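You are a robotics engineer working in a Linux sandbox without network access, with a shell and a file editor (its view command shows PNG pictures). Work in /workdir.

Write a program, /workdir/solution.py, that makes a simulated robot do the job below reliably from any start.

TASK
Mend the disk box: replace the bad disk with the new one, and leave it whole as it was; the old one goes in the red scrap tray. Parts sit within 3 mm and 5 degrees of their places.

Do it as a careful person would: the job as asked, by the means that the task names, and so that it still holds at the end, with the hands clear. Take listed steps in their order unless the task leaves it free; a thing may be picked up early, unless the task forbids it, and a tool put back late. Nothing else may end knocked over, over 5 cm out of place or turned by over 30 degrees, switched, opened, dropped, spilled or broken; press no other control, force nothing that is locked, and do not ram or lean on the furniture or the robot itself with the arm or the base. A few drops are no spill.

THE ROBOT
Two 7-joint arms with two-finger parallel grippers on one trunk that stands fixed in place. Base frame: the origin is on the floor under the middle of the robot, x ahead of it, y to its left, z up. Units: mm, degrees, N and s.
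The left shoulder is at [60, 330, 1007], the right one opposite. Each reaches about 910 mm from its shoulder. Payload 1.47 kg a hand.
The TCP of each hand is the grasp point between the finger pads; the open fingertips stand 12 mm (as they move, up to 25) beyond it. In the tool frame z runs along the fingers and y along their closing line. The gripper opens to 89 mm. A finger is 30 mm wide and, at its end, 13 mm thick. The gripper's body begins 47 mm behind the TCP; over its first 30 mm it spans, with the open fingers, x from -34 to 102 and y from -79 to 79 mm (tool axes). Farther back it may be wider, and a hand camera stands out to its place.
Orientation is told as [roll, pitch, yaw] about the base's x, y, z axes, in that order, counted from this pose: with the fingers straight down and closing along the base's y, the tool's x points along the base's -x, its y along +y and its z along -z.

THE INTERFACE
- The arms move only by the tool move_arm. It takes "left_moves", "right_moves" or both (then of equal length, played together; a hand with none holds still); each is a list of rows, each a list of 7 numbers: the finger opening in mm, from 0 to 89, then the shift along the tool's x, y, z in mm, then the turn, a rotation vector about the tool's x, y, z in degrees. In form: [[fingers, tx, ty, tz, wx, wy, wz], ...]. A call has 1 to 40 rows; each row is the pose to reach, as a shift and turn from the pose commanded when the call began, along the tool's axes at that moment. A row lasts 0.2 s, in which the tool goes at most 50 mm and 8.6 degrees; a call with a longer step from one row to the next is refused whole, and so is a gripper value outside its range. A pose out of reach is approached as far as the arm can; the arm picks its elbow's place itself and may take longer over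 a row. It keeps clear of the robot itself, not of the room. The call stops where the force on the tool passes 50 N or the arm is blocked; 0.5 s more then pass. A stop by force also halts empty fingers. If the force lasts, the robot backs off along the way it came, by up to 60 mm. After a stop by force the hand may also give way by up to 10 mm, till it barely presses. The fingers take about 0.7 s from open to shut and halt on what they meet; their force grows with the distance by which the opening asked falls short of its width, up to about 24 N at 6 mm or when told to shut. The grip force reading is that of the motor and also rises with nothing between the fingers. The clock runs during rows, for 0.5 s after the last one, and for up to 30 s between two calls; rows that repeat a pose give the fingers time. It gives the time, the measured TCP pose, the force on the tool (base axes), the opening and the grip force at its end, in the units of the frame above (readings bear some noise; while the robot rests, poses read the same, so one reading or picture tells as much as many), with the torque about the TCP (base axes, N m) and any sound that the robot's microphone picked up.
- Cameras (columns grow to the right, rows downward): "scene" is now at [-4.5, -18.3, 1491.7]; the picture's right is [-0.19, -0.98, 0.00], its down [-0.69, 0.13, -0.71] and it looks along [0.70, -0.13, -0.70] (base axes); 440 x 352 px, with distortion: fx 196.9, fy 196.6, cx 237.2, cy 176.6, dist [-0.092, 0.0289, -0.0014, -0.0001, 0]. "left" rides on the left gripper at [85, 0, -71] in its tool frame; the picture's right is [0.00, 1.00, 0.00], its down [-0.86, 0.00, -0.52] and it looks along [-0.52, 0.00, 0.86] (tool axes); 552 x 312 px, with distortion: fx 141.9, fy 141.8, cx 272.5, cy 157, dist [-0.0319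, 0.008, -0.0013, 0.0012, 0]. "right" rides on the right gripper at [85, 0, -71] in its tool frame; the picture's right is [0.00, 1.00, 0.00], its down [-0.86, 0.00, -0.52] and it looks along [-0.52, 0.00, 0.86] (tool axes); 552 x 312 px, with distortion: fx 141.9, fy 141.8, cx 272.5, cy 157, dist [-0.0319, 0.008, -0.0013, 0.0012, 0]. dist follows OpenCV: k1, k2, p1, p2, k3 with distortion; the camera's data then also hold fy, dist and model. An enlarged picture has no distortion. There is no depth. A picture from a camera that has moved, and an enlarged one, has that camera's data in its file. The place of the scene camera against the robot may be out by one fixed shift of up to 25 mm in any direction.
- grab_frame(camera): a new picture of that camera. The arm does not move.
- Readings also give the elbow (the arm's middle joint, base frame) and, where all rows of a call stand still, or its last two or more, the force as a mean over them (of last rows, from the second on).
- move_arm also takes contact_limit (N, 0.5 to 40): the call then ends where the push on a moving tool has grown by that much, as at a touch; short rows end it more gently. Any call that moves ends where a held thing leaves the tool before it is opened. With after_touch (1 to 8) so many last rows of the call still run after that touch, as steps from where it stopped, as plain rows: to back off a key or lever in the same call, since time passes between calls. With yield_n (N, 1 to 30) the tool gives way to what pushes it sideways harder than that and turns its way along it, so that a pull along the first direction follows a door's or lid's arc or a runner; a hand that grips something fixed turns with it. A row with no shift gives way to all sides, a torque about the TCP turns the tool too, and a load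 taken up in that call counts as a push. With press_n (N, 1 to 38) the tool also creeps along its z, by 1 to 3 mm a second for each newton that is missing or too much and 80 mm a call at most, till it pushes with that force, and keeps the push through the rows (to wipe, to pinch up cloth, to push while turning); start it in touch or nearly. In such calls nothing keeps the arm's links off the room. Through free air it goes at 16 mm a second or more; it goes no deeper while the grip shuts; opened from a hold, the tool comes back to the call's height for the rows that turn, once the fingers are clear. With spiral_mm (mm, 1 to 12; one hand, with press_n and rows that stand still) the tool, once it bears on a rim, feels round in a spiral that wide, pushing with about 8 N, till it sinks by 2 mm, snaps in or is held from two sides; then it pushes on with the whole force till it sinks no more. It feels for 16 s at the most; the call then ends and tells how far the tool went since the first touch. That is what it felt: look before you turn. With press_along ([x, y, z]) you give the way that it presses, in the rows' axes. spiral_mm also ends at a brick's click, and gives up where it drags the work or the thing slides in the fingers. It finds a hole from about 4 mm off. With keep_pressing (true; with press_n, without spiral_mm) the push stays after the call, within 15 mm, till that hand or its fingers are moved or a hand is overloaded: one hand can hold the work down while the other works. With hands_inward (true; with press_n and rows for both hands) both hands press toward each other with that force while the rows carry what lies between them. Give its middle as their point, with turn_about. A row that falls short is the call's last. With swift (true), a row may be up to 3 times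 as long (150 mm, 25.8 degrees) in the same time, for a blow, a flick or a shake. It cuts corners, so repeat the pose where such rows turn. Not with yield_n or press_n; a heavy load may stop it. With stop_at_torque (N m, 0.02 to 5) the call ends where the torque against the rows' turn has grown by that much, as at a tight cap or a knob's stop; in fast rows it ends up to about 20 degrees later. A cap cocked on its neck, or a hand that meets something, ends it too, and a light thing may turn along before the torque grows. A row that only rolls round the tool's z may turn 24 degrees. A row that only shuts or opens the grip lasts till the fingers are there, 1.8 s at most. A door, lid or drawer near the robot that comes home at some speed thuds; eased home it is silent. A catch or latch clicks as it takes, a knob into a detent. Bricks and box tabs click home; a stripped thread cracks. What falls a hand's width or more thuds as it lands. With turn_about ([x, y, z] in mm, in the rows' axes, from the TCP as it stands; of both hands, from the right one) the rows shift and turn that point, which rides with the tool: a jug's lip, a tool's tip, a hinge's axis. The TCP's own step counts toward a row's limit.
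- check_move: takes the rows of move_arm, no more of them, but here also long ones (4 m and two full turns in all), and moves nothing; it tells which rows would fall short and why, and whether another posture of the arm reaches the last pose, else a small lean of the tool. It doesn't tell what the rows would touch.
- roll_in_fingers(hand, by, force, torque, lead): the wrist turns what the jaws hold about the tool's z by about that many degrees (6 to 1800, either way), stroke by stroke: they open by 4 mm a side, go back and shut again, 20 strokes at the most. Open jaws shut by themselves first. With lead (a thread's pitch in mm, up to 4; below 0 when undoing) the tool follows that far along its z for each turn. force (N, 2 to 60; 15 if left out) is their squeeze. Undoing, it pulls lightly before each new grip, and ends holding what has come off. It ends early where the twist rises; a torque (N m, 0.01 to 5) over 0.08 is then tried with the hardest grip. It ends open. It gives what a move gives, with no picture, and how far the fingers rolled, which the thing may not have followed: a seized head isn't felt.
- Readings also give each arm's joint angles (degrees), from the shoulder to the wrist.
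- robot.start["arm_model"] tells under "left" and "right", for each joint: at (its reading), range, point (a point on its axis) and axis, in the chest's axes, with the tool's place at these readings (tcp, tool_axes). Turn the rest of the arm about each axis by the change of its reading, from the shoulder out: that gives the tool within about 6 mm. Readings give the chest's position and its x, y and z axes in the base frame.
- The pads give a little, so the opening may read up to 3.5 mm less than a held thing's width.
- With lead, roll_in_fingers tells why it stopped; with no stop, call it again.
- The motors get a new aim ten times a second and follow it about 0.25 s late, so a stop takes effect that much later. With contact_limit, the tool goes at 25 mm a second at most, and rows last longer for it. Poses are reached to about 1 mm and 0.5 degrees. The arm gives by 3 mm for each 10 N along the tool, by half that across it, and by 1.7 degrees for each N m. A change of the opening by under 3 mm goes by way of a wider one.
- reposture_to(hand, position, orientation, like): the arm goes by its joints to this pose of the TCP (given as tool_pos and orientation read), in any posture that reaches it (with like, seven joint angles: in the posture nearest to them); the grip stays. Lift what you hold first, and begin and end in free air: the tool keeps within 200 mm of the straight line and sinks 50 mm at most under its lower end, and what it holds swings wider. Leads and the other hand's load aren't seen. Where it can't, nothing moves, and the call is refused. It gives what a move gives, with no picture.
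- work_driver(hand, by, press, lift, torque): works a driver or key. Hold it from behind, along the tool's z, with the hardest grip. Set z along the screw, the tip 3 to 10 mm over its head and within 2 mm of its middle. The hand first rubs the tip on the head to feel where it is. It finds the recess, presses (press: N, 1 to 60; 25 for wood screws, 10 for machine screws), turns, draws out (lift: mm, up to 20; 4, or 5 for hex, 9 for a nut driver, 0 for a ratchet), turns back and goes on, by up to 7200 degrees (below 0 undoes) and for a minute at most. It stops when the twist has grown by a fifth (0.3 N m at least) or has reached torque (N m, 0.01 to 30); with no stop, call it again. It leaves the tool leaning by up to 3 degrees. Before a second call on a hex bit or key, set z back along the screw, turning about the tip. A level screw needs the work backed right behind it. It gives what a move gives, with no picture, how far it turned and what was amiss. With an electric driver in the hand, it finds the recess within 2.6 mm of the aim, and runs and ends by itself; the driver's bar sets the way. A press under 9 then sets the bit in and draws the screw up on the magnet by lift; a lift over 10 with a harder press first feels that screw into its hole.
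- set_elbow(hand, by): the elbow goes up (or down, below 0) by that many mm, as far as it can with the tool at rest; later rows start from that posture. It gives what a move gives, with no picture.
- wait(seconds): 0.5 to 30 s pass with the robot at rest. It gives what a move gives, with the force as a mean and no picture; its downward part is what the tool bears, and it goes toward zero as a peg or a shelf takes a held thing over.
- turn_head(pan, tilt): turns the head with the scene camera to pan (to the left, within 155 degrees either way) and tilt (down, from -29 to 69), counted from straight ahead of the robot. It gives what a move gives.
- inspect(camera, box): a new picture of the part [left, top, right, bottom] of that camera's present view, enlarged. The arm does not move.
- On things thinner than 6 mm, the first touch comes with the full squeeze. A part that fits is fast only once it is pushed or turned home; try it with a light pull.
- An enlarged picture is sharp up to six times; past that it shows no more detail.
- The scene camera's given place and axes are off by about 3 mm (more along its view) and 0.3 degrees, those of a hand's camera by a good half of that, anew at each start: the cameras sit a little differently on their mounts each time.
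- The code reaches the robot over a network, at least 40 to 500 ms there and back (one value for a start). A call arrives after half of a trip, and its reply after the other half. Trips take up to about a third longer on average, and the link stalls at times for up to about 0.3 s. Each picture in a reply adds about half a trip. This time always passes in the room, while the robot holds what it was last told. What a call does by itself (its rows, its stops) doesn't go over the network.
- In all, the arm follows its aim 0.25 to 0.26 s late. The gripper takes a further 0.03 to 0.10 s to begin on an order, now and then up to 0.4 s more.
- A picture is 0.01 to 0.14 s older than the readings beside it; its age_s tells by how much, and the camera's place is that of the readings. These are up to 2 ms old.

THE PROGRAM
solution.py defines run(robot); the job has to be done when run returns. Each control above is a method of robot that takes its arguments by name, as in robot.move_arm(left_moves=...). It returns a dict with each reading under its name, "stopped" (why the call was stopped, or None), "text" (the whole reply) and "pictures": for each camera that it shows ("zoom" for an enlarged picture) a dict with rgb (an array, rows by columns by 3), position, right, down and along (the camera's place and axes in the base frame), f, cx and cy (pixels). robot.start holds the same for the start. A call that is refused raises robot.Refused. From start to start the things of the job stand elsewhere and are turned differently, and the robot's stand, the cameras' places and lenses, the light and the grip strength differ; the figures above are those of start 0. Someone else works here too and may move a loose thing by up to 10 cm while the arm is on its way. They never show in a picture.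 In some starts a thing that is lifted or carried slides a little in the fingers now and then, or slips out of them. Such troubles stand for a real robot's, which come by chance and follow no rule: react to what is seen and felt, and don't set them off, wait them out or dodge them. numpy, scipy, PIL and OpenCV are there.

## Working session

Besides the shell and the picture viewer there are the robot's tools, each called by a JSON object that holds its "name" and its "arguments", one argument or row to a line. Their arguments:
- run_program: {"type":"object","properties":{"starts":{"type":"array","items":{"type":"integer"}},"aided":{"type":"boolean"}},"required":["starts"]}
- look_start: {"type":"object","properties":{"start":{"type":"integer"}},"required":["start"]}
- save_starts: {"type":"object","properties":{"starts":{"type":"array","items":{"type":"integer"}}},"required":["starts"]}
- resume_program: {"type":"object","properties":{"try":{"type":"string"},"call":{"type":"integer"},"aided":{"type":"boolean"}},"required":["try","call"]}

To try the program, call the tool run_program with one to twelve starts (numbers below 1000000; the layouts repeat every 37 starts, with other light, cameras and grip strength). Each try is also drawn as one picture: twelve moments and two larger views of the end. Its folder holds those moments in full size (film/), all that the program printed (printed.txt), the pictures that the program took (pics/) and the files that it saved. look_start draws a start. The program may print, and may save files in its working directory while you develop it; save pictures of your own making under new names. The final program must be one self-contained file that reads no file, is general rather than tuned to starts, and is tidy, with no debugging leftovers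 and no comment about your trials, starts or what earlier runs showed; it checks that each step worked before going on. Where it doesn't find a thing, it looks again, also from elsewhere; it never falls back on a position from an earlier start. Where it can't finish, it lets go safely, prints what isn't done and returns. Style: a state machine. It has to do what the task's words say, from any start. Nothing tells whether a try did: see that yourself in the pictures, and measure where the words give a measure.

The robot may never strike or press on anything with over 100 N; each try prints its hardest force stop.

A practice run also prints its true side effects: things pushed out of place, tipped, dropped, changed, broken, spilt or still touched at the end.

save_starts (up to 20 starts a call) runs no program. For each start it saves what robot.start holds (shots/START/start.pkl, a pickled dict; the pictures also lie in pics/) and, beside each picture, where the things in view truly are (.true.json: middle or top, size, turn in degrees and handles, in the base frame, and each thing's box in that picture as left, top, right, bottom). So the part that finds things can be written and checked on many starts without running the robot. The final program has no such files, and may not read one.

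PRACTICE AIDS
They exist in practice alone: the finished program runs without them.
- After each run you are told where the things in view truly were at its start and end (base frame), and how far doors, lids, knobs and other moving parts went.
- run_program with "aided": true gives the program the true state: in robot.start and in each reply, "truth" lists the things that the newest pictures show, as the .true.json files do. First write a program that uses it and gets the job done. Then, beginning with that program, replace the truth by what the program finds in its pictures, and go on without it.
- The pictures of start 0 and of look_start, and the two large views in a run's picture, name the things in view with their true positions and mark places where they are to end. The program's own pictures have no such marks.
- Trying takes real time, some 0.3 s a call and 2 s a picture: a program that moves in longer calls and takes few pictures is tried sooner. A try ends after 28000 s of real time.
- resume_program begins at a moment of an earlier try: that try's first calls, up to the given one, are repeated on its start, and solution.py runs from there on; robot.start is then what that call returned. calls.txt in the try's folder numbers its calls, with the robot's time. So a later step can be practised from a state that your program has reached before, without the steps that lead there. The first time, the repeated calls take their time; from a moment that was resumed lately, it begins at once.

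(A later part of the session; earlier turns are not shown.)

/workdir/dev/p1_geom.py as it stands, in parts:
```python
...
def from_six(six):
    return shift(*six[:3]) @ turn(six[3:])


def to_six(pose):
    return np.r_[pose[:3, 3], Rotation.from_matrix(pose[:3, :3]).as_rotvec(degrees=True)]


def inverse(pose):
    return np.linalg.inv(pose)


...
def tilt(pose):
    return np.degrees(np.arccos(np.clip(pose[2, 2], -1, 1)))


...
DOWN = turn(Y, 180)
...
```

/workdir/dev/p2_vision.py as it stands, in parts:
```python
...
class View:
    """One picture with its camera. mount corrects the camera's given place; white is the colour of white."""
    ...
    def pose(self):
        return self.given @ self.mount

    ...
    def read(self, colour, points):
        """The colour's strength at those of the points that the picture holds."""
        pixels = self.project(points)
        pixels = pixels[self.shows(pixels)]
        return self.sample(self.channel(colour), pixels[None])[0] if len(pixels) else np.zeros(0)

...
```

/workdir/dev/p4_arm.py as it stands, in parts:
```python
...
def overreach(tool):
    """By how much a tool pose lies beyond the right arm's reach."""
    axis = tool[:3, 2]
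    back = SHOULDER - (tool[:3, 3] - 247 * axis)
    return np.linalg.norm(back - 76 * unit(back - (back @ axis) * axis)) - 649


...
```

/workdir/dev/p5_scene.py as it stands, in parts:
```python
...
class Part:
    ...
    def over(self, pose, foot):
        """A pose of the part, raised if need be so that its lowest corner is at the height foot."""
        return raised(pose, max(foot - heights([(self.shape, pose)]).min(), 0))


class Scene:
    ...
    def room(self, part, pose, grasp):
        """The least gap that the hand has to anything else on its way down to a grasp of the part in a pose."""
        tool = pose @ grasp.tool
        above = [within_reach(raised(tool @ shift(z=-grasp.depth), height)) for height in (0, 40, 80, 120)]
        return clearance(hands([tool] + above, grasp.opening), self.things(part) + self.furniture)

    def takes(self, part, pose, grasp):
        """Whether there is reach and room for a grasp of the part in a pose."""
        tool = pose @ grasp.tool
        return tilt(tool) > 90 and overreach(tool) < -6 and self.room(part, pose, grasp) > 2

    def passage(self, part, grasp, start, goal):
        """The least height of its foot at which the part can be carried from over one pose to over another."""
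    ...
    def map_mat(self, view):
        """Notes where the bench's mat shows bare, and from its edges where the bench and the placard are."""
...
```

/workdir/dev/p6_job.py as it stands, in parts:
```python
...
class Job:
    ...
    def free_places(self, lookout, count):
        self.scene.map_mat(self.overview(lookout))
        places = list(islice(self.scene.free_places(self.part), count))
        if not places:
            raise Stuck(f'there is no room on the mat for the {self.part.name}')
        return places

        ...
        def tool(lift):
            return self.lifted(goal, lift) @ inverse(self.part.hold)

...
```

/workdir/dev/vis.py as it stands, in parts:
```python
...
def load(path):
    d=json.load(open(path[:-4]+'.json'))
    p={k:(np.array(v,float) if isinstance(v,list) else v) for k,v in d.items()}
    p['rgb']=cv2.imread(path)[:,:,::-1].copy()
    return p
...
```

```bash
cd /workdir; sed -n '400,470p' runs/021_start224/log.txt | cut -c1-200 | grep -v inspect; cat runs/021_start224/printed.txt | tail -20
```

```text
    level 176.00 157.22
    FORCED DROP new disk [  0.   -0.2 122.8]
218 t504 move_arm n16  [719.4, -365.7, 1031.8] [-0.1, -20.2, 0.3] F[-0.9, -0.1, -0.3] w0.1 j[132, -33, -120, 84, -34, 59, -164] 
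        TRUE new disk [690.0, -366.0, 831.0] yaw -90.0 tilt 47
    TROUBLE the part slipped out of the fingers
219 t506 move_arm n3  [719.4, -365.7, 1031.8] [-0.1, -20.2, 0.3] F[-0.2, -0.5, 0.0] w38.2 j[132, -33, -120, 84, -34, 59, -164] 
220 t508 move_arm n7  [704.6, -365.5, 1073.4] [-0.1, -20.2, 0.3] F[0.0, 0.2, 0.4] w38.2 j[129, -30, -116, 82, -31, 64, -165] 
221 t509 move_arm n3  [704.7, -365.5, 1073.2] [-0.1, -20.2, 0.3] F[-0.5, 0.3, 0.4] w38.2 j[129, -30, -116, 82, -31, 64, -165] 
    == state plan new disk
    == state locate new disk
222 t512 move_arm n10  [534.9, -270.7, 1148.7] [0.1, -15.0, -0.5] F[0.5, 0.4, -0.2] w88.4 j[79, -23, -55, 102, -25, 77, -153] 
223 t514 reposture_to n0  [534.9, -270.4, 1149.1] [0.1, -15.1, -0.1] F[0.3, -0.5, -0.8] w88.4 j[11, -10, -2, 103, -2, 72, -170] 
224 t0 grab_frame
    track box False [-1.  -0.6  0.   0.   0.  -0.1] 0.95
226 t516 move_arm n3  [534.0, -269.2, 1149.6] [0.1, -15.1, -0.1] F[0.2, 0.2, -0.3] w88.4 j[11, -11, -2, 103, -2, 72, -170] 
227 t0 grab_frame
    search new disk (([ -74.2 -119.   199.4    0.     0.   -11. ], 0.36))
229 t521 move_arm n10  [634.9, -419.0, 1029.7] [0.1, -15.0, -0.1] F[0.1, -0.1, 0.8] w88.4 j[104, -30, -99, 98, -33, 62, -167] 
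231 t523 move_arm n7  [635.5, -279.8, 1028.3] [0.0, -15.0, -0.2] F[0.3, 0.2, -0.5] w88.4 j[119, -26, -100, 100, -33, 62, -152] 
    survey new disk [ -38.3 -135.8  139.7   -0.3  -47.4   -0.1] 0.75
233 t536 move_arm n9  [704.4, -437.2, 1006.2] [0.1, -15.0, -0.1] F[-0.1, -0.1, -0.3] w88.4 j[124, -41, -112, 81, -41, 67, -167] 
235 t538 move_arm n8  [704.0, -295.5, 1005.5] [0.0, -15.0, -0.1] F[0.8, 0.0, 0.1] w88.4 j[136, -38, -113, 84, -42, 66, -153] 
    survey new disk [ -39.2 -135.5  141.1   -0.3  -47.2   -0. ] 0.85
    surveyed [ -39.2 -135.5  141.1   -0.3  -47.2   -0. ]
    == state plan new disk
    room 1.92 goal [  0.  -24.  159.4   0.    0.    0. ]
    == state plan_rescue new disk
237 t549 move_arm n11  [624.6, -478.5, 1120.9] [0.1, -15.1, -0.1] F[0.5, 0.7, -0.3] w88.4 j[102, -35, -91, 82, -36, 80, -173] 
238 t554 reposture_to n0  [624.7, -479.6, 1120.2] [0.0, -15.1, 0.1] F[-0.4, -0.6, -0.9] w88.4 j[-76, 31, 84, 82, -32, 78, -175] 
239 t0 grab_frame
    rescue 10 55
240 t0 check_move
    grip [-11.1   0.  -21.5   0.   10.    0. ] goal [  35. -225.  147.    0.    0.    0.]
    == state grasp new disk
241 t560 move_arm n9  [601.2, -365.2, 973.1] [-0.2, -37.2, -0.3] F[0.7, -0.6, 0.3] w43.3 j[-101, 25, 97, 132, -58, 21, -141] 
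242 t562 move_arm n5  [602.1, -364.5, 914.3] [-0.2, -37.2, -0.2] F[-0.8, 0.3, 0.5] w43.3 j[-83, 18, 73, 133, -67, 9, -132] 
    measure new disk [ -39.5 -135.8  141.3   -0.4  -46.9   -0.2] 0.59 [ -18.3 -134.8  141.1    0.     0.     1.1] 0.27
244 t564 move_arm n3  [605.7, -365.3, 907.4] [-0.2, -37.2, -0.2] F[0.1, -0.2, 0.4] w43.3 j[-78, 19, 69, 132, -69, 8, -129] 
245 t568 move_arm n16 cl5 [643.0, -365.9, 857.2] [-0.1, -36.7, -0.3] F[0.0, -0.5, 0.1] w43.3 j[-60, 31, 52, 122, -87, 12, -116] 
        TRUE disk box lid [556.0, -444.0, 778.0] yaw -91.0 tilt 0
    measure new disk [ -37.7 -135.5  140.7    0.8  -45.4    1.1] 0.59 [ -41.5 -134.8  141.3    0.     0.     0.9] 0.44
247 t570 move_arm n2  [644.5, -364.6, 857.5] [0.1, -35.9, 0.6] F[-0.2, 0.1, 0.0] w43.3 j[-61, 32, 53, 122, -84, 13, -121] 
248 t571 move_arm n2  [643.4, -365.5, 857.4] [0.2, -35.4, 1.0] F[0.8, 0.3, -0.6] w43.3 j[-61, 32, 54, 122, -82, 13, -123] 
249 t573 move_arm n3  [643.5, -365.6, 857.4] [0.2, -35.5, 1.0] F[0.1, -0.9, -0.7] w19.9 j[-61, 32, 53, 122, -82, 13, -123] 
        TRUE new disk [690.0, -365.0, 831.0] yaw -89.0 tilt 47
    == state lift new disk
250 t574 move_arm n5 cl25 [643.7, -365.6, 871.5] [0.2, -35.1, 1.0] F[0.3, 0.3, -4.5] w19.9 j[-64, 31, 57, 123, -76, 14, -128] 
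        TRUE new disk [691.0, -365.0, 845.0] yaw -89.0 tilt 47
    level 72.00 56.98
251 t577 move_arm n7  [643.3, -365.9, 929.2] [0.0, -35.3, 1.1] F[0.1, 0.5, -4.0] w19.9 j[-75, 27, 71, 124, -61, 19, -141] 
        TRUE new disk [690.0, -365.0, 903.0] yaw -89.0 tilt 47
    hold new disk [-1.6  0.1  1.1  0.4 -1.6  0.1] 0.97 0.97
    == state set_aside new disk
253 t581 move_arm n12  [694.5, -453.0, 937.8] [0.6, 10.3, 0.0] F[0.0, 0.0, -3.8] w19.9 j[-28, 69, 79, 33, -68, 111, -174] 
        TRUE new disk [709.0, -453.0, 886.0] yaw -90.0 tilt 2
        TRUE new disk [708.0, -453.0, 886.0] yaw -90.0 tilt 2
    hold new disk [-1.4 -0.2  1.2  0.5 -1.7  0. ] 0.96 0.96
255 t584 move_arm n5  [696.7, -453.6, 886.1] [0.5, 10.9, 0.0] F[-1.6, 0.2, -3.7] w19.9 j[-33, 72, 78, 42, -67, 105, -171] 
        TRUE new disk [710.0, -453.0, 834.0] yaw -90.0 tilt 1
        TRUE new disk [710.0, -454.0, 834.0] yaw -90.0 tilt 1
Trouble in trying to fit the new disk: the part slipped out of the fingers.
Trouble in trying to fit the new disk: the arm fell short of its aim.
Trouble in trying to fit the new disk: the arm fell short of its aim.
Trouble in trying to fit the new disk: the arm fell short of its aim.
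Trouble in trying to fit the new disk: the part slipped out of the fingers.
Trouble in trying to fit the new disk: the part slipped out of the fingers.
Trouble in trying to fit the new disk: the new disk has slid down in the fingers.
held upright over the bench
```

```bash
cd /workdir/dev; cat > off.py <<'EOF'
import sys,glob,pickle,os
import numpy as np
src=''.join(open(f).read() for f in sorted(glob.glob('/workdir/dev/p[1-8]_*.py')))
src=''.join(l for l in src.splitlines(True) if not l.rstrip().endswith('# dev') or 'self.picture' in l)
exec(compile(src,'sol','exec'))
np.set_printoptions(suppress=True,precision=1,linewidth=300)
def scene_of(run,i=-1):
    K=pickle.load(open('/workdir/runs/%s/kept.pkl'%run,'rb'))
    k=K[i]; s=Scene()
    for n,v in k['scene'].items(): setattr(s,n,v)
    for p,q in zip(s.parts,k['poses']): p.pose=q
    s.bad.seat=s.new.seat=k['seat']
    w=[x for x in K if x['kind']=='search']
    s.map_mat(View(w[0]['pic'],k['mount'],k['white']))
    s.map_mat(View(w[-1]['pic'],k['mount'],k['white']))
    return s,K
EOF
cat > t10.py <<'EOF'
from off import *
s,K=scene_of('021_start223')
part=s.new
part.pose=s.box@from_six(np.array([131.8,-134.9,104.5,-0.1,68.8,-0.2]))
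places=list(islice(s.free_places(part),40))[::4]
print([to_six(inverse(s.box)@p)[:2] for p in places])
gs=[g for g in part.grasps if s.takes(part,part.pose,g)]
for g in gs:
    t=part.pose@g.tool
    print(to_six(g.tool@DOWN), 'at',to_six(t@DOWN),'over %.0f room %.0f'%(overreach(t),s.room(part,part.pose,g)), [(round(overreach(p@g.tool)),round(s.room(part,p,g))) for p in places[:3]], 'tilt',round(tilt(g.tool)))
    p=places[0]
    foot=s.passage(part,g,part.pose,p)
    print('     foot',foot-s.box[2,3],[round(overreach(q@g.tool)) for q in (part.over(part.pose,foot),part.over(p,foot))])
EOF
python3 t10.py
```

```text
[array([  50., -220.]), array([  50., -235.]), array([  55., -230.]), array([-25., 275.]), array([ 30., 280.]), array([ 40., 280.]), array([ 50., 280.]), array([  0., 280.]), array([-10., 280.]), array([-25., 280.])]
[-30.5   0.  -68.1   0.  -80.    0. ] at [ 781.4 -365.1  849.3   -0.2  -11.2   -0.3] over -45 room 15 [(-186, -34), (-185, -19), (-180, -24)] tilt 100
     foot 88.0 [-30, -203]
[ -30.5    0.   -68.1  115.7   -0.  -137.9] at [ 781.4 -365.1  849.3  -17.5    0.3  178.8] over -45 room 15 [(-186, -29), (-185, -14), (-180, -19)] tilt 100
     foot 82.0 [-31, -202]
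[-27.    0.  -48.4   0.  -80.    0. ] at [ 801.  -365.2  853.1   -0.2  -11.2   -0.3] over -25 room 15 [(-187, -34), (-186, -19), (-181, -24)] tilt 100
     foot 84.0 [-11, -202]
[-19.    0.  -53.5  -0.  -90.   -0. ] at [ 799.2 -365.2  843.8   -0.2  -21.2   -0.3] over -68 room 8 [(-181, -34), (-179, -19), (-175, -24)] tilt 90
     foot 82.0 [-57, -195]
[ -34.     0.   -59.2   -0.  -100.    -0. ] at [ 788.5 -365.1  855.7   -0.3  -31.2   -0.3] over -112 room 8 [(-189, -44), (-186, -44), (-183, -44)] tilt 80
     foot 98.0 [-100, -212]
[ -45.4    0.   -68.8   -0.  -110.    -0. ] at [ 775.4 -365.   862.9   -0.3  -41.2   -0.2] over -152 room 3 [(-180, -71), (-176, -67), (-173, -67)] tilt 70
     foot 120.0 [-141, -218]
[ -27.     0.   -48.4  115.7   -0.  -137.9] at [ 801.  -365.2  853.1  -17.5    0.3  178.8] over -25 room 15 [(-187, -20), (-186, -14), (-181, -19)] tilt 100
     foot 84.0 [-11, -202]
[ -19.     0.   -53.5  127.3   -0.  -127.3] at [ 799.2 -365.2  843.8  -33.1    0.4  176.6] over -68 room 8 [(-181, -29), (-179, -18), (-175, -19)] tilt 90
     foot 82.0 [-57, -195]
[ -34.     0.   -59.2  137.9   -0.  -115.7] at [ 788.5 -365.1  855.7  -48.3    0.4  173.1] over -112 room 8 [(-189, -40), (-186, -40), (-183, -41)] tilt 80
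     foot 96.0 [-101, -212]
[ -45.4    0.   -68.8  147.4   -0.  -103.2] at [ 775.4 -365.   862.9  -63.2    0.4  168.3] over -152 room 3 [(-180, -71), (-176, -71), (-173, -71)] tilt 70
     foot 130.0 [-139, -220]
[-45.4   0.  -78.2   0.  -70.    0. ] at [ 766.6 -365.   859.5   -0.2   -1.2   -0.3] over -15 room 16 [(-197, -34), (-196, -19), (-191, -24)] tilt 110
     foot 86.0 [3, -219]
[-34.    0.  -87.8   0.  -80.    0. ] at [ 761.8 -365.   845.4   -0.2  -11.2   -0.3] over -65 room 12 [(-185, -35), (-183, -35), (-179, -35)] tilt 100
     foot 108.0 [-44, -207]
[ -45.4    0.   -78.2  103.2   -0.  -147.4] at [ 766.6 -365.   859.5   -1.9    0.3  179.7] over -15 room 16 [(-197, -29), (-196, -14), (-191, -19)] tilt 110
     foot 82.0 [2, -218]
[ -34.     0.   -87.8  115.7   -0.  -137.9] at [ 761.8 -365.   845.4  -17.5    0.3  178.8] over -65 room 12 [(-185, -33), (-183, -28), (-179, -31)] tilt 100
     foot 82.0 [-51, -202]
[-19.    0.  -33.5  -0.  -90.   -0. ] at [ 817.9 -365.3  851.    -0.2  -21.2   -0.3] over -49 room 15 [(-186, -34), (-183, -19), (-179, -24)] tilt 90
     foot 84.0 [-37, -197]
[ -37.5    0.   -39.5   -0.  -100.    -0. ] at [ 805.6 -365.2  866.1   -0.3  -31.2   -0.3] over -95 room 15 [(-199, -34), (-195, -27), (-192, -29)] tilt 80
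     foot 86.0 [-84, -216]
[ -19.     0.   -33.5  127.3   -0.  -127.3] at [ 817.9 -365.3  851.   -33.1    0.4  176.6] over -49 room 15 [(-186, -24), (-183, -14), (-179, -19)] tilt 90
     foot 84.0 [-37, -197]
[ -37.5    0.   -39.5  137.9   -0.  -115.7] at [ 805.6 -365.2  866.1  -48.3    0.4  173.1] over -95 room 15 [(-199, -34), (-195, -27), (-192, -29)] tilt 80
     foot 86.0 [-84, -216]
[ -37.5    0.  -107.5    0.   -80.     0. ] at [ 742.2 -364.9  841.5   -0.2  -11.2   -0.3] over -85 room 12 [(-183, -55), (-181, -55), (-177, -55)] tilt 100
     foot 128.0 [-58, -210]
[ -37.5    0.  -107.5  115.7   -0.  -137.9] at [ 742.2 -364.9  841.5  -17.5    0.3  178.8] over -85 room 12 [(-183, -46), (-181, -46), (-177, -45)] tilt 100
     foot 102.0 [-66, -206]
```

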